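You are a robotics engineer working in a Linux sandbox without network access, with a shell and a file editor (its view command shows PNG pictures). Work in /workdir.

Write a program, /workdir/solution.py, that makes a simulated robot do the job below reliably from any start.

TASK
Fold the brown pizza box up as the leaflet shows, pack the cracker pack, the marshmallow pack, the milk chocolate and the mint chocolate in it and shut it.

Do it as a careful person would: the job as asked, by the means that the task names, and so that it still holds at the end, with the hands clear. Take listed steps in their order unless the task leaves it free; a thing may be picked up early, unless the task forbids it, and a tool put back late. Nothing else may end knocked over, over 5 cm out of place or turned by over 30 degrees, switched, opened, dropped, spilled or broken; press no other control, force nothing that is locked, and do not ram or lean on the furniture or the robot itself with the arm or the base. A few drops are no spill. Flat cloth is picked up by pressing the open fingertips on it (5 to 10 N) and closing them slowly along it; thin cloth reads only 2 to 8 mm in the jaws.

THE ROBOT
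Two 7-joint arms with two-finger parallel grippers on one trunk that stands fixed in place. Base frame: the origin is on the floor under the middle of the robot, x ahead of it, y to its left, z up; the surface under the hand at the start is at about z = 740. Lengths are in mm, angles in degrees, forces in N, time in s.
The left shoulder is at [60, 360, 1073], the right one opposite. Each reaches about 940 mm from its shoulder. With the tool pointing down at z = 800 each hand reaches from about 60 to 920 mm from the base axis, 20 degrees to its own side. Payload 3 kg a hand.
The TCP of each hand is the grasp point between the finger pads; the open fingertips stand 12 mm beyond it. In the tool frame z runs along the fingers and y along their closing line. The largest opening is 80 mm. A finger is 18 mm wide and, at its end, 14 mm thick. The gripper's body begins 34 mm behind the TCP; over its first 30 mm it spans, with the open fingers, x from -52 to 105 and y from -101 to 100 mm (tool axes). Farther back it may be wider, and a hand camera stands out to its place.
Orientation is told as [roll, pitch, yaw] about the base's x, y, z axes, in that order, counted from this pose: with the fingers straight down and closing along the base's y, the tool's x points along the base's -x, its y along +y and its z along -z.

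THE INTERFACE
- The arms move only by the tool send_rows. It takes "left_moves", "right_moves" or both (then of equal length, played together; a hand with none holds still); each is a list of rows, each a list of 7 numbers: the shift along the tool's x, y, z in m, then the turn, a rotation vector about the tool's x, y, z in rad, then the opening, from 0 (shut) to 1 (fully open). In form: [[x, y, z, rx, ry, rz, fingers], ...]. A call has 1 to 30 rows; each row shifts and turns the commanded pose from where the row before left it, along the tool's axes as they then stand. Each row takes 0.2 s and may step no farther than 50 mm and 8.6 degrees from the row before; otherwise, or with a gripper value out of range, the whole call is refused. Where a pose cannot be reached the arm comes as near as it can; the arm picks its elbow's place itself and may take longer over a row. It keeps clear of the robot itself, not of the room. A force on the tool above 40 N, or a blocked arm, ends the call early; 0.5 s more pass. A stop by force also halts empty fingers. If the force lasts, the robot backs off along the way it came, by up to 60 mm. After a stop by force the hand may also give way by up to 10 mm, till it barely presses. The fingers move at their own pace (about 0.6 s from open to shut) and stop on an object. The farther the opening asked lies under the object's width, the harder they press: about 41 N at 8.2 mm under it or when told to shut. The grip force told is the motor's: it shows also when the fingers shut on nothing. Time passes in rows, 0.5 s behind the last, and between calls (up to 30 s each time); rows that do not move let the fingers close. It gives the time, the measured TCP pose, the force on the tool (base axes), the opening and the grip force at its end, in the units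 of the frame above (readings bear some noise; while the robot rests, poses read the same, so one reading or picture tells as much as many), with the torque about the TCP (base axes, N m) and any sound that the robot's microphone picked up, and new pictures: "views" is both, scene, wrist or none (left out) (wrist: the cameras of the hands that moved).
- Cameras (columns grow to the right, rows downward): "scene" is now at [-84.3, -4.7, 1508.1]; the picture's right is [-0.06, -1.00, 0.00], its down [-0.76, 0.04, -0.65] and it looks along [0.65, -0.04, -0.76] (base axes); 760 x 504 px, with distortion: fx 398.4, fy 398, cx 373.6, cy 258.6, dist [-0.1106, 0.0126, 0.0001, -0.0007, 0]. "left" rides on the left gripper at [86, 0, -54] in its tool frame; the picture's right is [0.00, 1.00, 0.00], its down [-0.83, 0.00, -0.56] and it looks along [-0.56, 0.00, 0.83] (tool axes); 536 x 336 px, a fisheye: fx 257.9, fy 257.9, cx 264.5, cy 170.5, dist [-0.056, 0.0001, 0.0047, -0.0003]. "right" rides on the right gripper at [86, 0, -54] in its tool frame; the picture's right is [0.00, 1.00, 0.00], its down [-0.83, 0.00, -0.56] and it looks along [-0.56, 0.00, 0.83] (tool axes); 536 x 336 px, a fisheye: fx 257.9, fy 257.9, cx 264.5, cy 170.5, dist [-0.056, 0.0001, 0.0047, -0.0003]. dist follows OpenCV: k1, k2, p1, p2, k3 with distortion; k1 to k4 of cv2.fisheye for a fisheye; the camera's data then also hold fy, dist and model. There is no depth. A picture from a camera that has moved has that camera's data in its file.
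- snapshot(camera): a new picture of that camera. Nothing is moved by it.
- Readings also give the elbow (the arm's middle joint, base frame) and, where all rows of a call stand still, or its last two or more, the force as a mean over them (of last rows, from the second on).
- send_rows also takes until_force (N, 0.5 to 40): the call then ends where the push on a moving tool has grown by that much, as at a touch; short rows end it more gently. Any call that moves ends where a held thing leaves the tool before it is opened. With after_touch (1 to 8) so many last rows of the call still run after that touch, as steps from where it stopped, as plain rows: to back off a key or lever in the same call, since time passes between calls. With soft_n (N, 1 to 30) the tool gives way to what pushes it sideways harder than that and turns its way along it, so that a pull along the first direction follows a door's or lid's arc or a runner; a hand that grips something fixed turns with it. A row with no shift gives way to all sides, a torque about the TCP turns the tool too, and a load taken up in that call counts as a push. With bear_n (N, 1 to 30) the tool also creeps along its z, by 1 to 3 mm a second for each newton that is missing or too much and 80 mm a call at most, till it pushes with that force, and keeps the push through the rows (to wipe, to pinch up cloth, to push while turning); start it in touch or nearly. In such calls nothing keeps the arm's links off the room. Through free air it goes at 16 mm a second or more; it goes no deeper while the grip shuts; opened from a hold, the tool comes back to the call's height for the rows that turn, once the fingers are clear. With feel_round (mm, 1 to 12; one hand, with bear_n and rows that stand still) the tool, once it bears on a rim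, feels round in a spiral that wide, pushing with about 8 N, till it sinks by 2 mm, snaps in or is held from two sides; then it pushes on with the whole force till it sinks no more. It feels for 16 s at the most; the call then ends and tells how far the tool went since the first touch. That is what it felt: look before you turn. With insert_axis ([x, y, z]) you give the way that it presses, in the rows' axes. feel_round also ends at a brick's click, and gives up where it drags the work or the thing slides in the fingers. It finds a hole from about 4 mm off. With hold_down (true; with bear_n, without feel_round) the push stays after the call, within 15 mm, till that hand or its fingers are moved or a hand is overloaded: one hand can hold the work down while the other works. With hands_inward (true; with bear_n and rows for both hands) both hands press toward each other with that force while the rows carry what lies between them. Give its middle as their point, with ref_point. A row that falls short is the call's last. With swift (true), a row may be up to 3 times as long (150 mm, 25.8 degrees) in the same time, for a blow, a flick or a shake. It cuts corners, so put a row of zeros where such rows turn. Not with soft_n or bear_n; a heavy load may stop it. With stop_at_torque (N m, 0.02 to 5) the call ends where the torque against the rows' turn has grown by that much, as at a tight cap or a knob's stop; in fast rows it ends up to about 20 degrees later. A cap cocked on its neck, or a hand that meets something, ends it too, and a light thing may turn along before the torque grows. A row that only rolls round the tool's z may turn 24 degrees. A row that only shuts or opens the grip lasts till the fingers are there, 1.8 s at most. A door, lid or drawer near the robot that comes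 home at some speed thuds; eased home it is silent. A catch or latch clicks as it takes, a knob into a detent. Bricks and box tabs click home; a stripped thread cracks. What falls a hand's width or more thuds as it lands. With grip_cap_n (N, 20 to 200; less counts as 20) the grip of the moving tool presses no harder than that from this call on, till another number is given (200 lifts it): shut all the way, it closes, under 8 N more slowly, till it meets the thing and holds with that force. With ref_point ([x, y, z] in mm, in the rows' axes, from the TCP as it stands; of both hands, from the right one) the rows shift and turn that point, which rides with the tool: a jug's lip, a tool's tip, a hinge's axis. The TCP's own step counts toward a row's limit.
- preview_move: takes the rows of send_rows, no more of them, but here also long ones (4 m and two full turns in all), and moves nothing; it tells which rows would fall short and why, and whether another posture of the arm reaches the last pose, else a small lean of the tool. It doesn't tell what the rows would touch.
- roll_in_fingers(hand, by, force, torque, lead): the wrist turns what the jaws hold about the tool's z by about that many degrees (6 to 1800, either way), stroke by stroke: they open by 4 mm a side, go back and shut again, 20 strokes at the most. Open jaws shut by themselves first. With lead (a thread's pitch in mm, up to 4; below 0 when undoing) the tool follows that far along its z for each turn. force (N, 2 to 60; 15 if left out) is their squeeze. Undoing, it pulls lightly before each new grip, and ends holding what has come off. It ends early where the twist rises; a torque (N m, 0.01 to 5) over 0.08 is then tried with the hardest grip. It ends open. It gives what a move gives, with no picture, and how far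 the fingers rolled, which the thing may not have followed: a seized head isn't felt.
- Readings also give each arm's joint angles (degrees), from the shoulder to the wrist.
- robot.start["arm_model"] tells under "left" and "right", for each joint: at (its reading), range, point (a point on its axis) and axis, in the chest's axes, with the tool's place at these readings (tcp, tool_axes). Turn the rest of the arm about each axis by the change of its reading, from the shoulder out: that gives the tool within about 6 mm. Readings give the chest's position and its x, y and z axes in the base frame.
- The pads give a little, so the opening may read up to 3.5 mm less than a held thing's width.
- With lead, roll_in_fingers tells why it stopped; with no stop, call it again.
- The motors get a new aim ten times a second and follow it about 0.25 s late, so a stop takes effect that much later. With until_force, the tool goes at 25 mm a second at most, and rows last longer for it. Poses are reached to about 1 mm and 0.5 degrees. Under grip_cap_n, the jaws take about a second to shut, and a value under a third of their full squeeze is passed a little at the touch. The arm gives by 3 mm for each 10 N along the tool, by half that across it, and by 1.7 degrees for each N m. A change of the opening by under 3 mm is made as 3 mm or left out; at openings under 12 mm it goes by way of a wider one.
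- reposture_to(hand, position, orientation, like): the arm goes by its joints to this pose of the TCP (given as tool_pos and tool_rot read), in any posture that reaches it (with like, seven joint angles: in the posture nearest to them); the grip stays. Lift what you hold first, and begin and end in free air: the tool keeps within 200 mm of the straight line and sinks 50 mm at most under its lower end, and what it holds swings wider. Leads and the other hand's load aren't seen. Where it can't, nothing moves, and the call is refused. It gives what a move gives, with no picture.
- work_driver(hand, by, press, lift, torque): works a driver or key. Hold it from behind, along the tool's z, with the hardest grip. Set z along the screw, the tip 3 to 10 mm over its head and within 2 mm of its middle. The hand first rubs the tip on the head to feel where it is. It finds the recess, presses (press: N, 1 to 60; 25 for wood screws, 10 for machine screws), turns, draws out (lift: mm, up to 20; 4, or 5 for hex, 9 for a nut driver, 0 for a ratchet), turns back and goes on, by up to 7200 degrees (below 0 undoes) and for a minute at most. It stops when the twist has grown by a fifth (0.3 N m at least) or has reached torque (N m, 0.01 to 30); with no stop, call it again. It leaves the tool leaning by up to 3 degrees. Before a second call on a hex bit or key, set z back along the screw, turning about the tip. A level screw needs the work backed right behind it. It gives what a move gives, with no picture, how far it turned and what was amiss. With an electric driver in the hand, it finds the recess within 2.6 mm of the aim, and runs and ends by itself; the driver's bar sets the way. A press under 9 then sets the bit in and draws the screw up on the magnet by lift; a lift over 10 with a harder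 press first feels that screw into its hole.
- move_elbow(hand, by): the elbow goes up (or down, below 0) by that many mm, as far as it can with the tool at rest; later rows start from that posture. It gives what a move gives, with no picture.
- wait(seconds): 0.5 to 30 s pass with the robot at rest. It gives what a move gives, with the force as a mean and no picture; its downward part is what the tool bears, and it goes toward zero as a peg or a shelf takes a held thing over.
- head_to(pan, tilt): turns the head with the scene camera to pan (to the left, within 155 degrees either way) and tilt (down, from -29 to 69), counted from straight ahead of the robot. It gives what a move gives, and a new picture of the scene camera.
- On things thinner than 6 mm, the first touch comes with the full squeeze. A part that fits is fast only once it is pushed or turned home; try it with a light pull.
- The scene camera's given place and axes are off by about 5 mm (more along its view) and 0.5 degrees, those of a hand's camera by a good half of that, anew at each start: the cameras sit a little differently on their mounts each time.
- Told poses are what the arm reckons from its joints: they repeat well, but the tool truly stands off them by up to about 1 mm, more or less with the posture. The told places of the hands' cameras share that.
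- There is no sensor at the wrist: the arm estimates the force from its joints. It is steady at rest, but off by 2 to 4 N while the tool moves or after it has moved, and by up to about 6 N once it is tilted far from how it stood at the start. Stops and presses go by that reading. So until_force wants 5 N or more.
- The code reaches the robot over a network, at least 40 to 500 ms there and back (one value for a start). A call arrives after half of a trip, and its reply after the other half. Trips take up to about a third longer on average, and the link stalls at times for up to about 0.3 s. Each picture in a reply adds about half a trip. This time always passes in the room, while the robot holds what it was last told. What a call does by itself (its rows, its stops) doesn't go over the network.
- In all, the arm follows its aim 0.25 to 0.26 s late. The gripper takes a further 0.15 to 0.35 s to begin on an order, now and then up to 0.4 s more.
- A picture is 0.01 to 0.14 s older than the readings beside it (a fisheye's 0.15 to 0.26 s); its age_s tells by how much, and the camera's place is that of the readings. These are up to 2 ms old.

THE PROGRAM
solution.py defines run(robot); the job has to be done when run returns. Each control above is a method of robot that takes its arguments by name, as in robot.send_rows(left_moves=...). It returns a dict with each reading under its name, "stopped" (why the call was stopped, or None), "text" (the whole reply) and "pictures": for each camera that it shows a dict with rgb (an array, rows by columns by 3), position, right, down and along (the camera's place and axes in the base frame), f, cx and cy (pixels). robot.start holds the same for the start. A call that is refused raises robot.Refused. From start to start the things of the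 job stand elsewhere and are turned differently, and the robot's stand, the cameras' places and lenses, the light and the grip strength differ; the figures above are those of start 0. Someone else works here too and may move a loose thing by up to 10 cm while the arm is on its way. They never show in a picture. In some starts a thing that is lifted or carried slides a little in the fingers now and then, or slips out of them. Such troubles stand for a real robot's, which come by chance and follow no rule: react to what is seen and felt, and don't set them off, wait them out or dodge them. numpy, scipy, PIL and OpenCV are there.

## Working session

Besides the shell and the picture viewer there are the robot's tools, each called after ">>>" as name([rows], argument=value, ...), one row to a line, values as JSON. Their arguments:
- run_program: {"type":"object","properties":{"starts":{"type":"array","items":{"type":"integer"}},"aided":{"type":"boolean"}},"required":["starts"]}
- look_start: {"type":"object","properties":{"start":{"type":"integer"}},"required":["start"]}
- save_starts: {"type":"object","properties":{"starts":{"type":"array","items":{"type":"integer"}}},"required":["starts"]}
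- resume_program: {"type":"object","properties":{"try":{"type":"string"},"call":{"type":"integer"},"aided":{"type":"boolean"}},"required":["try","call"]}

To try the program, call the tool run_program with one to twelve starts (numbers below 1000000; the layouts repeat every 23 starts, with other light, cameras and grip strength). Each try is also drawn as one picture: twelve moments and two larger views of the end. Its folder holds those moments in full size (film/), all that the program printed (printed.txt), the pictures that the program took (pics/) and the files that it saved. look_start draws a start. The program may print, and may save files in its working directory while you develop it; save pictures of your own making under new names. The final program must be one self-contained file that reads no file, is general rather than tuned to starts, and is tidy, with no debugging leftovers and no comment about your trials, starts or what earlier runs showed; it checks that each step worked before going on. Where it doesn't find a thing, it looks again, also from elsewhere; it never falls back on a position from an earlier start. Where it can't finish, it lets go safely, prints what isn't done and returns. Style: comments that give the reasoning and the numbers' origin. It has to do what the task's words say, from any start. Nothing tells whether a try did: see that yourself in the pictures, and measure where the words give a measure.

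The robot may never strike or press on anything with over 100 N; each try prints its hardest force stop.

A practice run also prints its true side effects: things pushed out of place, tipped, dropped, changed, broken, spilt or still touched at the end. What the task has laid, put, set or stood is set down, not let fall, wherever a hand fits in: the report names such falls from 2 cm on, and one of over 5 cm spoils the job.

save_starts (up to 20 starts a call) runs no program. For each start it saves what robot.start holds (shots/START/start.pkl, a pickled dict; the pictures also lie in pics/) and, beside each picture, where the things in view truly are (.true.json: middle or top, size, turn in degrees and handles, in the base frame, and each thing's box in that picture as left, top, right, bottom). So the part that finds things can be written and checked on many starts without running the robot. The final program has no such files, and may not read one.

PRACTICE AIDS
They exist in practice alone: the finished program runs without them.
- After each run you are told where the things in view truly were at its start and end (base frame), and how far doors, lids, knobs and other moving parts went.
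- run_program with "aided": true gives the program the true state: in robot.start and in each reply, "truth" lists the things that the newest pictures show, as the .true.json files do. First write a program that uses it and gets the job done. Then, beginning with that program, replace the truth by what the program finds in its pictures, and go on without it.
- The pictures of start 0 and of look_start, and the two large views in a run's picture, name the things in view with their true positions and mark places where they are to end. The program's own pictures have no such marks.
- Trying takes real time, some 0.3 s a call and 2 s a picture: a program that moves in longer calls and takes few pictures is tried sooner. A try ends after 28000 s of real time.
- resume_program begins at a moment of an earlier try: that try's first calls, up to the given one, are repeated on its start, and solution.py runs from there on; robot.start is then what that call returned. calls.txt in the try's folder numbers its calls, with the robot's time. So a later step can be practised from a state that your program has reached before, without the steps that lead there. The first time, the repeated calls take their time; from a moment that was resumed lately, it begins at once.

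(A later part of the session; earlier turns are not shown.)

>>> run_program(starts=[62,65,68,48,49,51,53,55], aided=true)

```text
start 62: the program ran to its end; ended at 747 s after 371 calls; force stops 0; side effects: none; picture: runs/057_start62/film.png
truly, at the start (base frame, mm): brown pizza box middle [544.0, -37.0, 741.0], turned -138.0 degrees; cracker pack middle [735.0, 48.0, 751.0], turned -152.0 degrees; brown pizza box inside top [545.0, -38.0, 743.0], turned -138.0 degrees; marshmallow pack middle [882.0, 154.0, 752.0], turned 81.0 degrees; milk chocolate middle [528.0, 164.0, 748.0], turned 49.0 degrees; mint chocolate middle [675.0, 189.0, 748.0], turned 170.0 degrees; brown pizza box lid middle [687.0, -193.0, 741.0], turned to 0.0 degrees (shut 90.0, open 0.0); brown pizza box back wall middle [617.0, -117.0, 741.0], turned to -0.0 degrees (shut 90.0, open 0.0); brown pizza box left lid wing middle [758.0, -133.0, 741.0], turned to 0.0 degrees (shut 90.0, open 0.0); brown pizza box right lid wing middle [620.0, -258.0, 741.0], turned to 0.0 degrees (shut 90.0, open 0.0); brown pizza box left back ear middle [693.0, -47.0, 741.0], turned to 0.0 degrees (shut 90.0, open 0.0); brown pizza box right back ear middle [541.0, -186.0, 741.0], turned to 0.0 degrees (shut 90.0, open 0.0); brown pizza box lid flap middle [753.0, -266.0, 741.0], turned to 0.0 degrees (shut 90.0, open 0.0); brown pizza box left side middle [620.0, 32.0, 741.0], turned to 0.0 degrees (shut 90.0, open 0.0); brown pizza box right side middle [468.0, -107.0, 741.0], turned to 0.0 degrees (shut 90.0, open 0.0); brown pizza box left front ear middle [546.0, 113.0, 741.0], turned to -0.0 degrees (shut 90.0, open 0.0)
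truly, at the end (base frame, mm): brown pizza box inside top [447.0, -73.0, 743.0], turned -89.0 degrees; brown pizza box right lid wing middle [451.0, -148.0, 770.0], turned to 88.2 degrees (shut 90.0, open 0.0); brown pizza box right side middle [446.0, -153.0, 766.0], turned to 89.3 degrees (shut 90.0, open 0.0); brown pizza box lid middle [452.0, -73.0, 788.0], turned to 93.5 degrees (shut 90.0, open 0.0); brown pizza box wall top middle [364.0, -75.0, 790.0], turned to 86.1 degrees (shut 90.0, open 0.0); brown pizza box back wall middle [530.0, -72.0, 766.0], turned to 87.4 degrees (shut 90.0, open 0.0); brown pizza box lid flap middle [372.0, -75.0, 768.0], turned to 86.2 degrees (shut 90.0, open 0.0); brown pizza box inner wall middle [368.0, -75.0, 766.0], turned to 93.0 degrees (shut 90.0, open 0.0); brown pizza box front wall middle [361.0, -75.0, 766.0], turned to 89.4 degrees (shut 90.0, open 0.0)
truly, parts that move: brown pizza box lid turns from 90 (shut) to 0 (open) degrees: 0 at the start, -1 to 93.5 on the way, 93.5 at the end; brown pizza box back wall turns from 90 (shut) to 0 (open) degrees: -0 at the start, -1.2 to 90.5 on the way, 87.4 at the end; brown pizza box left lid wing turns from 90 (shut) to 0 (open) degrees: 0 at the start, 0 to 154.7 on the way, 88.3 at the end; brown pizza box right lid wing turns from 90 (shut) to 0 (open) degrees: 0 at the start, 0 to 154 on the way, 88.2 at the end; brown pizza box left back ear turns from 90 (shut) to 0 (open) degrees: 0 at the start, -7 to 148.4 on the way, 89.5 at the end; brown pizza box right back ear turns from 90 (shut) to 0 (open) degrees: 0 at the start, -7.1 to 148 on the way, 89.5 at the end; brown pizza box lid flap turns from 90 (shut) to 0 (open) degrees: 0 at the start, 0 to 99.2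 on the way, 86.2 at the end; brown pizza box left side turns from 90 (shut) to 0 (open) degrees: 0 at the start, 0 to 139.5 on the way, 89.3 at the end
survey 13 t20; set_out 79 t143; fold_sides 111 t223; fold_ears 145 t296; 176 ['roll_in'] stopped in row 4 (left hand): the held thing left the tool; 
fold_front 190 t386; fold_wings 225 t457; fold_flap 261 t526; pack 328 t653; shut 367 t735; The box is folded, packed and shut.
let_go 369 t739;

start 65: the program ran to its end; ended at 745 s after 400 calls; force stops 0; side effects: none; picture: runs/057_start65/film.png
truly, at the start (base frame, mm): brown pizza box middle [576.0, -84.0, 741.0], turned -153.0 degrees; cracker pack middle [849.0, -59.0, 751.0], turned 86.0 degrees; brown pizza box inside top [577.0, -85.0, 743.0], turned -153.0 degrees; marshmallow pack middle [901.0, 101.0, 752.0], turned 98.0 degrees; milk chocolate middle [773.0, 40.0, 748.0], turned -148.0 degrees; mint chocolate middle [738.0, 121.0, 748.0], turned -94.0 degrees; brown pizza box right back ear middle [533.0, -226.0, 741.0], turned to 0.0 degrees (shut 90.0, open 0.0); brown pizza box back wall middle [625.0, -180.0, 741.0], turned to -0.0 degrees (shut 90.0, open 0.0); brown pizza box right side middle [484.0, -130.0, 741.0], turned to 0.0 degrees (shut 90.0, open 0.0); brown pizza box right lid wing middle [590.0, -317.0, 741.0], turned to 0.0 degrees (shut 90.0, open 0.0); brown pizza box lid middle [671.0, -272.0, 741.0], turned to 0.0 degrees (shut 90.0, open 0.0); brown pizza box left back ear middle [716.0, -133.0, 741.0], turned to 0.0 degrees (shut 90.0, open 0.0); brown pizza box left side middle [668.0, -37.0, 741.0], turned to -0.0 degrees (shut 90.0, open 0.0); brown pizza box right front ear middle [434.0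, -32.0, 741.0], turned to -0.0 degrees (shut 90.0, open 0.0); brown pizza box front wall middle [527.0, 13.0, 741.0], turned to -0.0 degrees (shut 90.0, open 0.0); brown pizza box left lid wing middle [756.0, -233.0, 741.0], turned to 0.0 degrees (shut 90.0, open 0.0)
truly, at the end (base frame, mm): brown pizza box inside top [482.0, -104.0, 743.0], turned -89.0 degrees; brown pizza box right lid wing middle [486.0, -179.0, 770.0], turned to 88.3 degrees (shut 90.0, open 0.0); brown pizza box right side middle [481.0, -184.0, 766.0], turned to 89.3 degrees (shut 90.0, open 0.0); brown pizza box lid middle [488.0, -104.0, 788.0], turned to 93.4 degrees (shut 90.0, open 0.0); brown pizza box wall top middle [399.0, -105.0, 790.0], turned to 86.3 degrees (shut 90.0, open 0.0); brown pizza box lid flap middle [408.0, -105.0, 768.0], turned to 86.3 degrees (shut 90.0, open 0.0); brown pizza box inner wall middle [403.0, -105.0, 766.0], turned to 92.8 degrees (shut 90.0, open 0.0); brown pizza box front wall middle [396.0, -105.0, 766.0], turned to 89.4 degrees (shut 90.0, open 0.0); brown pizza box back wall middle [566.0, -103.0, 766.0], turned to 87.4 degrees (shut 90.0, open 0.0)
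truly, parts that move: brown pizza box right back ear turns from 90 (shut) to 0 (open) degrees: 0 at the start, -11.5 to 148.4 on the way, 89.5 at the end; brown pizza box back wall turns from 90 (shut) to 0 (open) degrees: -0 at the start, -1.2 to 90.5 on the way, 87.4 at the end; brown pizza box right side turns from 90 (shut) to 0 (open) degrees: 0 at the start, 0 to 141.6 on the way, 89.3 at the end; brown pizza box right lid wing turns from 90 (shut) to 0 (open) degrees: 0 at the start, 0 to 154.8 on the way, 88.3 at the end; brown pizza box lid turns from 90 (shut) to 0 (open) degrees: 0 at the start, -0.8 to 93.4 on the way, 93.4 at the end; brown pizza box left back ear turns from 90 (shut) to 0 (open) degrees: 0 at the start, -8 to 147.9 on the way, 89.5 at the end; brown pizza box left side turns from 90 (shut) to 0 (open) degrees: -0 at the start, -0 to 139.9 on the way, 89.3 at the end; brown pizza box right front ear turns from 90 (shut) to 0 (open) degrees: -0 at the start, -11.2 to 147.6 on the way, 89.6 at the end
survey 13 t21; set_out 109 t181; fold_sides 140 t256; fold_ears 174 t322; 206 ['roll_in'] stopped in row 4 (left hand): the held thing left the tool; 
fold_front 219 t410; fold_wings 254 t479; fold_flap 290 t545; pack 357 t660; shut 396 t735; The box is folded, packed and shut.
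let_go 398 t738;

start 68: the program ran to its end; ended at 1017 s after 426 calls; force stops 1, the hardest at 40 N; side effects: none; picture: runs/057_start68/film.png
truly, at the start (base frame, mm): brown pizza box middle [506.0, -189.0, 741.0], turned -77.0 degrees; cracker pack middle [815.0, 28.0, 751.0], turned -123.0 degrees; brown pizza box inside top [508.0, -188.0, 743.0], turned -77.0 degrees; marshmallow pack middle [588.0, 152.0, 752.0], turned 50.0 degrees; milk chocolate middle [459.0, 90.0, 748.0], turned 104.0 degrees; mint chocolate middle [579.0, 8.0, 748.0], turned -9.0 degrees; brown pizza box right side middle [529.0, -289.0, 741.0], turned to -0.0 degrees (shut 90.0, open 0.0); brown pizza box right back ear middle [634.0, -266.0, 741.0], turned to 0.0 degrees (shut 90.0, open 0.0); brown pizza box right front ear middle [421.0, -313.0, 741.0], turned to -0.0 degrees (shut 90.0, open 0.0); brown pizza box back wall middle [612.0, -165.0, 741.0], turned to -0.0 degrees (shut 90.0, open 0.0); brown pizza box front wall middle [401.0, -212.0, 741.0], turned to -0.0 degrees (shut 90.0, open 0.0); brown pizza box wall top middle [374.0, -218.0, 741.0], turned to -0.0 degrees (shut 90.0, open 0.0); brown pizza box inner wall middle [348.0, -224.0, 741.0], turned to -0.0 degrees (shut 90.0, open 0.0); brown pizza box right lid wing middle [736.0, -233.0, 741.0], turned to 0.0 degrees (shut 90.0, open 0.0); brown pizza box left side middle [484.0, -88.0, 741.0], turned to 0.0 degrees (shut 90.0, open 0.0); brown pizza box lid middle [712.0, -143.0, 741.0], turned to 0.0 degrees (shut 90.0, open 0.0)
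truly, at the end (base frame, mm): brown pizza box middle [484.0, -143.0, 741.0], turned -89.0 degrees; brown pizza box inside top [486.0, -143.0, 743.0], turned -89.0 degrees; brown pizza box right lid wing middle [489.0, -218.0, 770.0], turned to 89.6 degrees (shut 90.0, open 0.0); brown pizza box right side middle [485.0, -222.0, 766.0], turned to 89.3 degrees (shut 90.0, open 0.0); brown pizza box lid middle [491.0, -143.0, 789.0], turned to 93.2 degrees (shut 90.0, open 0.0); brown pizza box wall top middle [403.0, -144.0, 790.0], turned to 86.3 degrees (shut 90.0, open 0.0); brown pizza box lid flap middle [411.0, -144.0, 768.0], turned to 86.4 degrees (shut 90.0, open 0.0); brown pizza box inner wall middle [407.0, -144.0, 766.0], turned to 92.8 degrees (shut 90.0, open 0.0); brown pizza box front wall middle [400.0, -144.0, 766.0], turned to 89.4 degrees (shut 90.0, open 0.0); brown pizza box back wall middle [569.0, -142.0, 766.0], turned to 87.4 degrees (shut 90.0, open 0.0); brown pizza box left lid wing middle [487.0, -72.0, 770.0], turned to 102.0 degrees (shut 90.0, open 0.0); brown pizza box left side middle [483.0, -64.0, 766.0], turned to 89.3 degrees (shut 90.0, open 0.0)
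truly, parts that move: brown pizza box right side turns from 90 (shut) to 0 (open) degrees: -0 at the start, -0 to 140.2 on the way, 89.3 at the end; brown pizza box right back ear turns from 90 (shut) to 0 (open) degrees: 0 at the start, -8.6 to 149 on the way, 89.5 at the end; brown pizza box right front ear turns from 90 (shut) to 0 (open) degrees: -0 at the start, -8.4 to 148 on the way, 89.6 at the end; brown pizza box back wall turns from 90 (shut) to 0 (open) degrees: -0 at the start, -1.2 to 90.5 on the way, 87.4 at the end; brown pizza box front wall turns from 90 (shut) to 0 (open) degrees: -0 at the start, -0 to 91 on the way, 89.4 at the end; brown pizza box wall top turns from 90 (shut) to 0 (open) degrees: -0 at the start, -0 to 98.6 on the way, 86.3 at the end; brown pizza box inner wall turns from 90 (shut) to 0 (open) degrees: -0 at the start, -0 to 110.4 on the way, 92.8 at the end; brown pizza box right lid wing turns from 90 (shut) to 0 (open) degrees: 0 at the start, 0 to 154.8 on the way, 89.6 at the end
survey 13 t26; 69 ['feel_table'] stopped in row 8 (right hand): the force on the tool passed 
set_out 82 t177; fold_sides 115 t271; fold_ears 149 t356; 180 ['roll_in'] stopped in row 3 (left hand): the held thing left the tool; 
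fold_front 194 t466; fold_wings 271 t665; fold_flap 306 t746; pack 383 t908; shut 422 t1003; The box is folded, packed and shut.
let_go 424 t1009;

start 48: the program ran to its end; ended at 954 s after 433 calls; force stops 1, the hardest at 40 N; side effects: none; picture: runs/057_start48/film.png
truly, at the start (base frame, mm): brown pizza box middle [535.0, -146.0, 741.0], turned -136.0 degrees; cracker pack middle [783.0, -79.0, 751.0], turned -4.0 degrees; brown pizza box inside top [536.0, -147.0, 743.0], turned -136.0 degrees; marshmallow pack middle [698.0, 6.0, 752.0], turned 29.0 degrees; milk chocolate middle [615.0, 118.0, 748.0], turned -40.0 degrees; mint chocolate middle [672.0, 251.0, 748.0], turned -32.0 degrees; brown pizza box right back ear middle [536.0, -295.0, 741.0], turned to 0.0 degrees (shut 90.0, open 0.0); brown pizza box back wall middle [610.0, -223.0, 741.0], turned to -0.0 degrees (shut 90.0, open 0.0); brown pizza box right lid wing middle [617.0, -364.0, 741.0], turned to 0.0 degrees (shut 90.0, open 0.0); brown pizza box lid middle [682.0, -297.0, 741.0], turned to 0.0 degrees (shut 90.0, open 0.0); brown pizza box right side middle [461.0, -218.0, 741.0], turned to 0.0 degrees (shut 90.0, open 0.0); brown pizza box left front ear middle [532.0, 5.0, 741.0], turned to -0.0 degrees (shut 90.0, open 0.0); brown pizza box left back ear middle [684.0, -151.0, 741.0], turned to 0.0 degrees (shut 90.0, open 0.0); brown pizza box left lid wing middle [751.0, -235.0, 741.0], turned to 0.0 degrees (shut 90.0, open 0.0); brown pizza box lid flap middle [750.0, -368.0, 741.0], turned to 0.0 degrees (shut 90.0, open 0.0); brown pizza box left side middle [609.0, -74.0, 741.0], turned to 0.0 degrees (shut 90.0, open 0.0)
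truly, at the end (base frame, mm): brown pizza box inside top [442.0, -75.0, 743.0], turned -89.0 degrees; brown pizza box right side middle [442.0, -154.0, 766.0], turned to 89.5 degrees (shut 90.0, open 0.0); brown pizza box right lid wing middle [446.0, -150.0, 768.0], turned to 89.8 degrees (shut 90.0, open 0.0); brown pizza box lid middle [447.0, -75.0, 787.0], turned to 94.3 degrees (shut 90.0, open 0.0); brown pizza box wall top middle [359.0, -77.0, 790.0], turned to 87.0 degrees (shut 90.0, open 0.0); brown pizza box back wall middle [525.0, -73.0, 766.0], turned to 87.5 degrees (shut 90.0, open 0.0); brown pizza box lid flap middle [367.0, -77.0, 765.0], turned to 85.4 degrees (shut 90.0, open 0.0); brown pizza box inner wall middle [363.0, -77.0, 766.0], turned to 92.1 degrees (shut 90.0, open 0.0); brown pizza box front wall middle [356.0, -77.0, 766.0], turned to 89.4 degrees (shut 90.0, open 0.0)
truly, parts that move: brown pizza box right back ear turns from 90 (shut) to 0 (open) degrees: 0 at the start, -10.2 to 148.2 on the way, 89.6 at the end; brown pizza box back wall turns from 90 (shut) to 0 (open) degrees: -0 at the start, -1 to 90.5 on the way, 87.5 at the end; brown pizza box right lid wing turns from 90 (shut) to 0 (open) degrees: 0 at the start, 0 to 156.2 on the way, 89.8 at the end; brown pizza box lid turns from 90 (shut) to 0 (open) degrees: 0 at the start, -1.2 to 94.3 on the way, 94.3 at the end; brown pizza box right side turns from 90 (shut) to 0 (open) degrees: 0 at the start, 0 to 141 on the way, 89.5 at the end; brown pizza box left front ear turns from 90 (shut) to 0 (open) degrees: -0 at the start, -8.1 to 148 on the way, 89.6 at the end; brown pizza box left back ear turns from 90 (shut) to 0 (open) degrees: 0 at the start, -8.4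 to 148.1 on the way, 89.6 at the end; brown pizza box left lid wing turns from 90 (shut) to 0 (open) degrees: 0 at the start, 0 to 156 on the way, 89.7 at the end
survey 13 t22; set_out 96 t196; fold_sides 127 t282; fold_ears 161 t360; 192 ['roll_in'] stopped in row 4 (left hand): the held thing left the tool; 
201 ['roll_in'] stopped in row 4 (left hand): the held thing left the tool; 
204 ['roll_in'] stopped in row 1 (left hand): the force on the tool passed i
fold_front 222 t495; fold_wings 258 t576; fold_flap 294 t654; 336 ['lay_in'] stopped in row 6 (left hand): the held thing left the tool; 
The milk chocolate slipped out.
367 ['lay_in'] stopped in row 8 (left hand): the held thing left the tool; 
The mint chocolate slipped out.
pack 390 t852; shut 429 t941; The box is folded, packed and shut.
let_go 431 t946;

start 49: the program ran to its end; ended at 793 s after 360 calls; force stops 1, the hardest at 40 N; side effects: none; picture: runs/057_start49/film.png
truly, at the start (base frame, mm): brown pizza box middle [552.0, -157.0, 741.0], turned -140.0 degrees; cracker pack middle [835.0, -68.0, 751.0], turned 160.0 degrees; brown pizza box inside top [554.0, -158.0, 743.0], turned -140.0 degrees; marshmallow pack middle [775.0, 40.0, 752.0], turned -31.0 degrees; milk chocolate middle [759.0, 160.0, 748.0], turned 83.0 degrees; mint chocolate middle [668.0, 110.0, 748.0], turned -146.0 degrees; brown pizza box right lid wing middle [617.0, -381.0, 741.0], turned to 0.0 degrees (shut 90.0, open 0.0); brown pizza box lid middle [687.0, -320.0, 741.0], turned to 0.0 degrees (shut 90.0, open 0.0); brown pizza box right back ear middle [542.0, -305.0, 741.0], turned to 0.0 degrees (shut 90.0, open 0.0); brown pizza box back wall middle [621.0, -240.0, 741.0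], turned to -0.0 degrees (shut 90.0, open 0.0); brown pizza box lid flap middle [750.0, -396.0, 741.0], turned to 0.0 degrees (shut 90.0, open 0.0); brown pizza box left lid wing middle [761.0, -263.0, 741.0], turned to 0.0 degrees (shut 90.0, open 0.0); brown pizza box right side middle [473.0, -222.0, 741.0], turned to 0.0 degrees (shut 90.0, open 0.0); brown pizza box left back ear middle [700.0, -174.0, 741.0], turned to 0.0 degrees (shut 90.0, open 0.0); brown pizza box left front ear middle [562.0, -6.0, 741.0], turned to -0.0 degrees (shut 90.0, open 0.0); brown pizza box left side middle [632.0, -91.0, 741.0], turned to 0.0 degrees (shut 90.0, open 0.0)
truly, at the end (base frame, mm): brown pizza box inside top [465.0, -115.0, 743.0], turned -89.0 degrees; brown pizza box right side middle [464.0, -194.0, 766.0], turned to 89.5 degrees (shut 90.0, open 0.0); brown pizza box right lid wing middle [468.0, -190.0, 769.0], turned to 89.5 degrees (shut 90.0, open 0.0); brown pizza box lid middle [470.0, -115.0, 787.0], turned to 94.1 degrees (shut 90.0, open 0.0); brown pizza box wall top middle [382.0, -116.0, 790.0], turned to 87.5 degrees (shut 90.0, open 0.0); brown pizza box lid flap middle [390.0, -116.0, 766.0], turned to 85.6 degrees (shut 90.0, open 0.0); brown pizza box inner wall middle [386.0, -116.0, 766.0], turned to 91.6 degrees (shut 90.0, open 0.0); brown pizza box back wall middle [548.0, -114.0, 766.0], turned to 87.5 degrees (shut 90.0, open 0.0); brown pizza box front wall middle [379.0, -116.0, 766.0], turned to 89.4 degrees (shut 90.0, open 0.0)
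truly, parts that move: brown pizza box right lid wing turns from 90 (shut) to 0 (open) degrees: 0 at the start, 0 to 156 on the way, 89.5 at the end; brown pizza box lid turns from 90 (shut) to 0 (open) degrees: 0 at the start, -1 to 94.1 on the way, 94.1 at the end; brown pizza box right back ear turns from 90 (shut) to 0 (open) degrees: 0 at the start, -8.1 to 148 on the way, 89.5 at the end; brown pizza box back wall turns from 90 (shut) to 0 (open) degrees: -0 at the start, -1.1 to 90.5 on the way, 87.5 at the end; brown pizza box lid flap turns from 90 (shut) to 0 (open) degrees: 0 at the start, 0 to 98.4 on the way, 85.6 at the end; brown pizza box left lid wing turns from 90 (shut) to 0 (open) degrees: 0 at the start, 0 to 156.8 on the way, 89.6 at the end; brown pizza box right side turns from 90 (shut) to 0 (open) degrees: 0 at the start, 0 to 140 on the way, 89.5 at the end; brown pizza box left back ear turns from 90 (shut) to 0 (open) degrees: 0 at the start, -9 to 148.1 on the way, 89.5 at the end
survey 13 t22; set_out 65 t133; fold_sides 97 t221; fold_ears 131 t298; 163 ['roll_in'] stopped in row 4 (left hand): the held thing left the tool; 
fold_front 176 t400; 195 ['push_over'] stopped in row 3 (right hand): the force on the tool passed 
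fold_wings 212 t480; fold_flap 248 t556; pack 317 t694; shut 356 t780; The box is folded, packed and shut.
let_go 358 t785;

start 51: the program ran to its end; ended at 215 s after 109 calls; force stops 0; side effects: none; picture: runs/057_start51/film.png
truly, at the start (base frame, mm): brown pizza box middle [541.0, -104.0, 741.0], turned -148.0 degrees; cracker pack middle [870.0, -77.0, 751.0], turned 175.0 degrees; brown pizza box inside top [542.0, -106.0, 743.0], turned -148.0 degrees; marshmallow pack middle [750.0, 28.0, 752.0], turned 122.0 degrees; milk chocolate middle [648.0, 98.0, 748.0], turned 11.0 degrees; mint chocolate middle [717.0, 220.0, 748.0], turned -72.0 degrees; brown pizza box left front ear middle [570.0, 43.0, 741.0], turned to -0.0 degrees (shut 90.0, open 0.0); brown pizza box inner wall middle [455.0, 34.0, 741.0], turned to 0.0 degrees (shut 90.0, open 0.0); brown pizza box right back ear middle [510.0, -250.0, 741.0], turned to 0.0 degrees (shut 90.0, open 0.0); brown pizza box wall top middle [469.0, 11.0, 741.0], turned to -0.0 degrees (shut 90.0, open 0.0); brown pizza box back wall middle [598.0, -196.0, 741.0], turned to -0.0 degrees (shut 90.0, open 0.0); brown pizza box right lid wing middle [575.0, -336.0, 741.0], turned to 0.0 degrees (shut 90.0, open 0.0); brown pizza box front wall middle [484.0, -12.0, 741.0], turned to -0.0 degrees (shut 90.0, open 0.0); brown pizza box lid middle [652.0, -284.0, 741.0], turned to 0.0 degrees (shut 90.0, open 0.0); brown pizza box right side middle [453.0, -159.0, 741.0], turned to -0.0 degrees (shut 90.0, open 0.0); brown pizza box left side middle [628.0, -50.0, 741.0], turned to -0.0 degrees (shut 90.0, open 0.0)
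truly, at the end (base frame, mm): brown pizza box middle [540.0, -110.0, 741.0], turned -147.0 degrees; cracker pack middle [644.0, 238.0, 751.0], turned -125.0 degrees; brown pizza box inside top [541.0, -111.0, 743.0], turned -147.0 degrees; marshmallow pack middle [788.0, 127.0, 752.0], turned 122.0 degrees; milk chocolate middle [617.0, 133.0, 748.0], turned 12.0 degrees; mint chocolate middle [717.0, 220.0, 748.0], turned -72.0 degrees; brown pizza box right lid wing middle [577.0, -341.0, 742.0], turned to 0.0 degrees (shut 90.0, open 0.0); brown pizza box right back ear middle [511.0, -256.0, 742.0], turned to 0.1 degrees (shut 90.0, open 0.0); brown pizza box lid middle [654.0, -288.0, 742.0], turned to -0.0 degrees (shut 90.0, open 0.0); brown pizza box right side middle [453.0, -166.0, 742.0], turned to 0.0 degrees (shut 90.0, open 0.0); brown pizza box back wall middle [599.0, -201.0, 742.0], turned to 0.0 degrees (shut 90.0, open 0.0); brown pizza box lid flap middle [707.0, -371.0, 741.0], turned to 0.0 degrees (shut 90.0, open 0.0); brown pizza box left lid wing middle [734.0, -241.0, 742.0], turned to -0.0 degrees (shut 90.0, open 0.0); brown pizza box left back ear middle [685.0, -145.0, 742.0], turned to 0.0 degrees (shut 90.0, open 0.0); brown pizza box right front ear middle [394.0, -73.0, 742.0], turned to 0.1 degrees (shut 90.0, open 0.0)
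truly, parts that move: brown pizza box left front ear turns from 90 (shut) to 0 (open) degrees: -0 at the start, -0 to 0.1 on the way, 0.1 at the end; brown pizza box inner wall turns from 90 (shut) to 0 (open) degrees: 0 at the start, 0 to 0 on the way, -0 at the end; brown pizza box right back ear turns from 90 (shut) to 0 (open) degrees: 0 at the start, 0 to 0.1 on the way, 0.1 at the end; brown pizza box wall top turns from 90 (shut) to 0 (open) degrees: -0 at the start, -0 to -0 on the way, -0 at the end; brown pizza box back wall turns from 90 (shut) to 0 (open) degrees: -0 at the start, -0.1 to -0 on the way, 0 at the end; brown pizza box right lid wing turns from 90 (shut) to 0 (open) degrees: 0 at the start, 0 to 0 on the way, 0 at the end; brown pizza box front wall turns from 90 (shut) to 0 (open) degrees: -0 at the start, -0 to -0 on the way, 0 at the end; brown pizza box lid turns from 90 (shut) to 0 (open) degrees: 0 at the start, 0 to 0 on the way, -0 at the end
survey 13 t20; set_out 105 t202; Stopped at setting out the blank: the box is not to be seen.  Not done: setting out the blank, folding the sides, folding the ears, folding the front wall, folding the wings, folding the flap, packing, shutting the lid.
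let_go 107 t206;

start 53: the program ran to its end; ended at 767 s after 389 calls; force stops 0; side effects: none; picture: runs/057_start53/film.png
truly, at the start (base frame, mm): brown pizza box middle [477.0, -105.0, 741.0], turned -115.0 degrees; cracker pack middle [626.0, 87.0, 751.0], turned 32.0 degrees; brown pizza box inside top [478.0, -106.0, 743.0], turned -115.0 degrees; marshmallow pack middle [813.0, -53.0, 752.0], turned -144.0 degrees; milk chocolate middle [682.0, 214.0, 748.0], turned 166.0 degrees; mint chocolate middle [564.0, 139.0, 748.0], turned -133.0 degrees; brown pizza box right back ear middle [530.0, -244.0, 741.0], turned to 0.0 degrees (shut 90.0, open 0.0); brown pizza box back wall middle [574.0, -152.0, 741.0], turned to -0.0 degrees (shut 90.0, open 0.0); brown pizza box right side middle [432.0, -198.0, 741.0], turned to 0.0 degrees (shut 90.0, open 0.0); brown pizza box right lid wing middle [630.0, -281.0, 741.0], turned to 0.0 degrees (shut 90.0, open 0.0); brown pizza box lid middle [668.0, -196.0, 741.0], turned to 0.0 degrees (shut 90.0, open 0.0); brown pizza box left back ear middle [618.0, -58.0, 741.0], turned to 0.0 degrees (shut 90.0, open 0.0); brown pizza box right front ear middle [333.0, -151.0, 741.0], turned to -0.0 degrees (shut 90.0, open 0.0); brown pizza box left side middle [521.0, -12.0, 741.0], turned to 0.0 degrees (shut 90.0, open 0.0); brown pizza box left lid wing middle [710.0, -113.0, 741.0], turned to 0.0 degrees (shut 90.0, open 0.0); brown pizza box front wall middle [379.0, -58.0, 741.0], turned to -0.0 degrees (shut 90.0, open 0.0)
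truly, at the end (base frame, mm): brown pizza box inside top [438.0, -78.0, 743.0], turned -89.0 degrees; brown pizza box right lid wing middle [442.0, -154.0, 771.0], turned to 87.7 degrees (shut 90.0, open 0.0); brown pizza box right side middle [438.0, -158.0, 766.0], turned to 89.2 degrees (shut 90.0, open 0.0); brown pizza box lid middle [444.0, -78.0, 789.0], turned to 92.9 degrees (shut 90.0, open 0.0); brown pizza box wall top middle [356.0, -80.0, 790.0], turned to 88.1 degrees (shut 90.0, open 0.0); brown pizza box back wall middle [522.0, -77.0, 766.0], turned to 87.4 degrees (shut 90.0, open 0.0); brown pizza box lid flap middle [364.0, -80.0, 769.0], turned to 86.7 degrees (shut 90.0, open 0.0); brown pizza box inner wall middle [359.0, -80.0, 766.0], turned to 91.0 degrees (shut 90.0, open 0.0); brown pizza box front wall middle [352.0, -80.0, 766.0], turned to 89.4 degrees (shut 90.0, open 0.0)
truly, parts that move: brown pizza box right back ear turns from 90 (shut) to 0 (open) degrees: 0 at the start, -11.3 to 148.6 on the way, 89.4 at the end; brown pizza box back wall turns from 90 (shut) to 0 (open) degrees: -0 at the start, -1.1 to 90.5 on the way, 87.4 at the end; brown pizza box right side turns from 90 (shut) to 0 (open) degrees: 0 at the start, 0 to 141.4 on the way, 89.2 at the end; brown pizza box right lid wing turns from 90 (shut) to 0 (open) degrees: 0 at the start, 0 to 151.8 on the way, 87.7 at the end; brown pizza box lid turns from 90 (shut) to 0 (open) degrees: 0 at the start, -0.9 to 92.9 on the way, 92.9 at the end; brown pizza box left back ear turns from 90 (shut) to 0 (open) degrees: 0 at the start, -8.8 to 148.1 on the way, 89.4 at the end; brown pizza box right front ear turns from 90 (shut) to 0 (open) degrees: -0 at the start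, -11.1 to 148.3 on the way, 89.6 at the end; brown pizza box left side turns from 90 (shut) to 0 (open) degrees: 0 at the start, 0 to 140.3 on the way, 89.2 at the end
survey 13 t21; set_out 96 t167; fold_sides 126 t246; fold_ears 160 t317; 192 ['roll_in'] stopped in row 4 (left hand): the held thing left the tool; 
fold_front 205 t410; fold_wings 241 t484; fold_flap 277 t552; pack 346 t676; shut 385 t755; The box is folded, packed and shut.
let_go 387 t759;

start 55: the program ran to its end; ended at 873 s after 427 calls; force stops 0; side effects: none; picture: runs/057_start55/film.png
truly, at the start (base frame, mm): brown pizza box middle [547.0, -148.0, 741.0], turned -144.0 degrees; cracker pack middle [915.0, -170.0, 751.0], turned -159.0 degrees; brown pizza box inside top [548.0, -149.0, 743.0], turned -144.0 degrees; marshmallow pack middle [836.0, -78.0, 752.0], turned -6.0 degrees; milk chocolate middle [663.0, -14.0, 748.0], turned -29.0 degrees; mint chocolate middle [708.0, 114.0, 748.0], turned -8.0 degrees; brown pizza box left front ear middle [567.0, 1.0, 741.0], turned to -0.0 degrees (shut 90.0, open 0.0); brown pizza box right back ear middle [525.0, -295.0, 741.0], turned to 0.0 degrees (shut 90.0, open 0.0); brown pizza box right side middle [463.0, -208.0, 741.0], turned to 0.0 degrees (shut 90.0, open 0.0); brown pizza box right lid wing middle [596.0, -376.0, 741.0], turned to 0.0 degrees (shut 90.0, open 0.0); brown pizza box back wall middle [610.0, -236.0, 741.0], turned to -0.0 degrees (shut 90.0, open 0.0); brown pizza box inner wall middle [452.0, -16.0, 741.0], turned to -0.0 degrees (shut 90.0, open 0.0); brown pizza box wall top middle [468.0, -38.0, 741.0], turned to -0.0 degrees (shut 90.0, open 0.0); brown pizza box front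 wall middle [484.0, -60.0, 741.0], turned to -0.0 degrees (shut 90.0, open 0.0); brown pizza box left side middle [631.0, -88.0, 741.0], turned to 0.0 degrees (shut 90.0, open 0.0); brown pizza box lid middle [669.0, -320.0, 741.0], turned to 0.0 degrees (shut 90.0, open 0.0)
truly, at the end (base frame, mm): brown pizza box inside top [477.0, -170.0, 743.0], turned -90.0 degrees; brown pizza box right lid wing middle [480.0, -245.0, 771.0], turned to 88.3 degrees (shut 90.0, open 0.0); brown pizza box right side middle [476.0, -249.0, 766.0], turned to 89.2 degrees (shut 90.0, open 0.0); brown pizza box lid middle [483.0, -170.0, 789.0], turned to 92.8 degrees (shut 90.0, open 0.0); brown pizza box wall top middle [395.0, -170.0, 790.0], turned to 85.3 degrees (shut 90.0, open 0.0); brown pizza box lid flap middle [403.0, -170.0, 770.0], turned to 86.8 degrees (shut 90.0, open 0.0); brown pizza box inner wall middle [399.0, -170.0, 766.0], turned to 93.9 degrees (shut 90.0, open 0.0); brown pizza box front wall middle [391.0, -170.0, 766.0], turned to 89.4 degrees (shut 90.0, open 0.0); brown pizza box back wall middle [561.0, -170.0, 766.0], turned to 87.3 degrees (shut 90.0, open 0.0); brown pizza box left lid wing middle [480.0, -95.0, 771.0], turned to 89.0 degrees (shut 90.0, open 0.0); brown pizza box left side middle [476.0, -91.0, 766.0], turned to 89.2 degrees (shut 90.0, open 0.0)
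truly, parts that move: brown pizza box left front ear turns from 90 (shut) to 0 (open) degrees: -0 at the start, -9.2 to 148 on the way, 89.6 at the end; brown pizza box right back ear turns from 90 (shut) to 0 (open) degrees: 0 at the start, -8.2 to 148.4 on the way, 89.5 at the end; brown pizza box right side turns from 90 (shut) to 0 (open) degrees: 0 at the start, 0 to 140.1 on the way, 89.2 at the end; brown pizza box right lid wing turns from 90 (shut) to 0 (open) degrees: 0 at the start, 0 to 153.3 on the way, 88.3 at the end; brown pizza box back wall turns from 90 (shut) to 0 (open) degrees: -0 at the start, -1.2 to 90.5 on the way, 87.3 at the end; brown pizza box inner wall turns from 90 (shut) to 0 (open) degrees: -0 at the start, -0 to 109.7 on the way, 93.9 at the end; brown pizza box wall top turns from 90 (shut) to 0 (open) degrees: -0 at the start, -0 to 98.2 on the way, 85.3 at the end; brown pizza box front wall turns from 90 (shut) to 0 (open) degrees: -0 at the start, -0 to 91.3 on the way, 89.4 at the end
survey 13 t22; set_out 126 t227; fold_sides 158 t310; fold_ears 192 t383; 224 ['roll_in'] stopped in row 4 (left hand): the held thing left the tool; 
fold_front 244 t493; fold_wings 280 t572; fold_flap 317 t647; pack 384 t775; shut 423 t860; The box is folded, packed and shut.
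let_go 425 t866;
```

```bash
cd /workdir; ls runs | tail -20; cat runs/057_start51/log.txt | cut -c1-260 | tail -70
```

```text
055_start1
055_start11
055_start14
055_start21
056_start10
056_start12
056_start22
056_start44
056_start5
056_start7
056_start8
056_start9
057_start48
057_start49
057_start51
057_start53
057_start55
057_start62
057_start65
057_start68
       cracker pack [647, 240, 56] err [-3.1, 0.9, -0.6] z 751.0
       marshmallow pack [789, 126, 123] err [1.7, 0.2, -0.6] z 752.0
       milk chocolate [629, 141, 11] err [-3.6, 0.6, -0.4] z 748.0
       mint chocolate [719, 219, 108] err [1.8, 1.5, -0.4] z 748.0
66 t132 L4 | [-181, -170, 49] F[0, 0, 2] o47.7 | [217, 213, 300] F[0, 0, 2] o80.1 
67 t135 L7 | [-182, -171, 17] F[0, 1, 2] o47.7 | [217, 213, 300] F[0, 0, 2] o80.1 
68 t137 L1 | [-182, -171, 17] F[0, 1, 2] o29.4 | [217, 213, 300] F[0, 0, 2] o80.1 
        >> lay_aside milk chocolate
69 t140 L1 | [-182, -171, 23] F[1, 0, 1] o29.4 | [217, 213, 300] F[0, 0, 2] o80.1 
      MOVED milk chocolate [625, 141, 754] [616, 133, 754] since 69 tilt 0
70 t141 L1 | [-170, -169, 23] F[0, 0, 1] o29.4 | [217, 213, 300] F[0, 0, 2] o80.1 
71 t142 L1 | [-170, -169, 23] F[1, -1, 1] o29.4 | [217, 213, 300] F[0, 0, 2] o80.1 
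72 t143 L2 | [-170, -169, 17] F[1, -1, 2] o29.4 | [217, 213, 300] F[0, 0, 2] o80.1 
73 t144 L3 | [-170, -169, 17] F[0, 0, 2] o37.5 | [217, 213, 300] F[0, 0, 2] o80.1 
74 t146 L4 | [-170, -169, 62] F[1, -1, 1] o37.5 | [217, 213, 300] F[0, 0, 2] o80.1 
75 t148 L1 | [-170, -169, 102] F[1, -1, 0] o79.8 | [217, 213, 300] F[-1, 1, 1] o80.1 
        >> see_packs left
76 snapshot left
       cracker pack [647, 239, 55] err [-2.8, 1.5, 0.1] z 751.0
       marshmallow pack [789, 126, 123] err [1.7, 0.2, -0.6] z 752.0
       milk chocolate [620, 133, 11] err [-2.9, 0.6, 0.6] z 748.0
       mint chocolate [719, 219, 108] err [1.8, 1.5, -0.4] z 748.0
    >> look
77 t149 L1 | [-171, -169, 119] F[0, 0, 1] o79.8 | [217, 213, 300] F[0, 1, 2] o80.1 
78 t151 L7R7 | [-131, 40, 231] F[1, -1, 0] o79.8 | [130, 40, 231] F[1, 1, 2] o80.1 
79 t155 reposture_to left | [-130, 40, 232] F[0, 0, 2] o79.8 | [130, 40, 231] F[0, 0, 2] o80.1 [0, 61, 63, 67, -52, 80, -92] 
80 t159 reposture_to right | [-130, 40, 232] F[-1, 0, 2] o79.8 | [130, 40, 232] F[0, 0, 1] o80.1 [-91, 34, 112, 147, -40, 54, 19] 
81 snapshot left
82 snapshot right
      >> locate
82 t159 ['set_out'] box [541, -104, -148] err [0.3, -0.4, 0.0] share [0.8] true {} est {}
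    >> carry
83 t162 L5R5 | [-140, 25, 73] F[-1, 0, 1] o0.0 | [142, 25, 72] F[0, 0, 2] o0.0 
      >> feel_table
84 t163 L3R3 | [-140, 25, 17] F[0, 1, 1] o0.0 | [143, 25, 17] F[-2, 0, 2] o0.0 
85 t166 L7R7 | [-140, 26, 13] F[1, -1, 4] o0.0 | [143, 26, 13] F[0, 1, 3] o0.0 
86 t166 L1R1 | [-140, 25, 13] F[1, 0, 2] o0.0 | [143, 25, 13] F[-1, 1, 1] o0.0 
87 t168 L6R6 | [-135, 25, 14] F[-7, -1, 0] o0.0 | [136, 24, 13] F[6, 1, 1] o0.0 
88 t170 L3R3 | [-135, 25, 19] F[-1, -1, 1] o0.0 | [136, 25, 18] F[-1, 1, 2] o0.0 
89 t175 L20R20 | [-54, -197, 20] F[-2, 0, 1] o0.0 | [93, 28, 18] F[-1, 0, 2] o0.0 
90 t176 L3R3 | [-135, 28, 16] F[-2, 1, 3] o0.0 | [134, 22, 16] F[1, -1, 10] o0.0 
91 t178 L3R3 | [-144, 27, 14] F[0, 1, 1] o0.0 | [141, 22, 16] F[-2, 1, 9] o0.0 
    >> look
92 t179 L3R3 | [-143, 28, 120] F[0, 0, 0] o0.0 | [142, 23, 118] F[0, 0, 1] o0.0 
93 t181 L3R3 | [-131, 42, 231] F[0, -1, 1] o79.8 | [130, 39, 231] F[0, 2, 1] o80.1 
94 t182 reposture_to left | [-130, 40, 232] F[-1, 0, -1] o79.8 | [130, 39, 231] F[0, 2, 1] o80.1 [-52, 28, 87, 130, -36, 54, -33] 
95 t183 reposture_to right | [-130, 40, 232] F[-1, 0, -1] o79.8 | [130, 39, 232] F[0, 1, 2] o80.1 [-73, 31, 98, 138, -39, 54, -39] 
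96 snapshot left
97 snapshot right
      >> locate
   !! locate Trouble('the box is not to be seen')
97 t183 ['set_out'] box [456, -43, -90] err [67.0, 84.0, -57.0] share [0.09, 0.05] true {} est {}
98 t188 reposture_to left | [-443, 14, 300] F[0, 0, 0] o79.8 | [130, 40, 232] F[-1, 1, 2] o80.1 [-5, -22, 0, 146, 0, 55, -5] 
99 t192 reposture_to right | [-443, 14, 300] F[-1, 0, 1] o79.8 | [358, 14, 300] F[1, 0, 0] o80.1 [-6, -22, 0, 146, 0, 55, -6] 
100 snapshot scene
101 t195 L8R8 | [-130, 39, 302] F[0, 0, 1] o79.8 | [129, 40, 302] F[1, 1, 2] o80.1 
102 t198 reposture_to left | [-130, 40, 302] F[0, 0, -1] o79.8 | [130, 40, 302] F[1, 2, 1] o80.1 [-60, 32, 100, 126, -35, 65, -32] 
103 t202 reposture_to right | [-130, 40, 302] F[0, 0, 1] o79.8 | [130, 40, 302] F[0, 1, 2] o80.1 [-72, 50, 107, 131, -49, 75, -30] 
104 snapshot left
105 snapshot right
      >> locate
   !! locate Trouble('the box is not to be seen')
105 t202 ['set_out'] box [456, -43, -90] err [67.0, 84.0, -57.0] share [0.12, 0.05] true {} est {}
   !! look Trouble('the box is not to be seen')
   !! set_out Trouble('the box is not to be seen')
  >> let_go
106 t206 L3R3 | [-130, 40, 302] F[0, 0, 1] o79.8 | [130, 40, 302] F[-1, 1, 2] o80.1 
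107 t206 L1R1 | [-130, 40, 302] F[0, 0, 1] o79.8 | [130, 40, 302] F[0, 1, 2] o80.1 
108 t210 reposture_to left | [-443, 14, 300] F[0, 0, 1] o79.8 | [130, 40, 302] F[0, 0, 1] o80.1 [-6, -22, 0, 146, 0, 56, -5] 
109 t215 reposture_to right | [-443, 14, 300] F[-1, 0, 2] o79.8 | [357, 14, 300] F[0, 1, 1] o80.1 [-5, -22, 0, 146, 0, 55, -6] 
```

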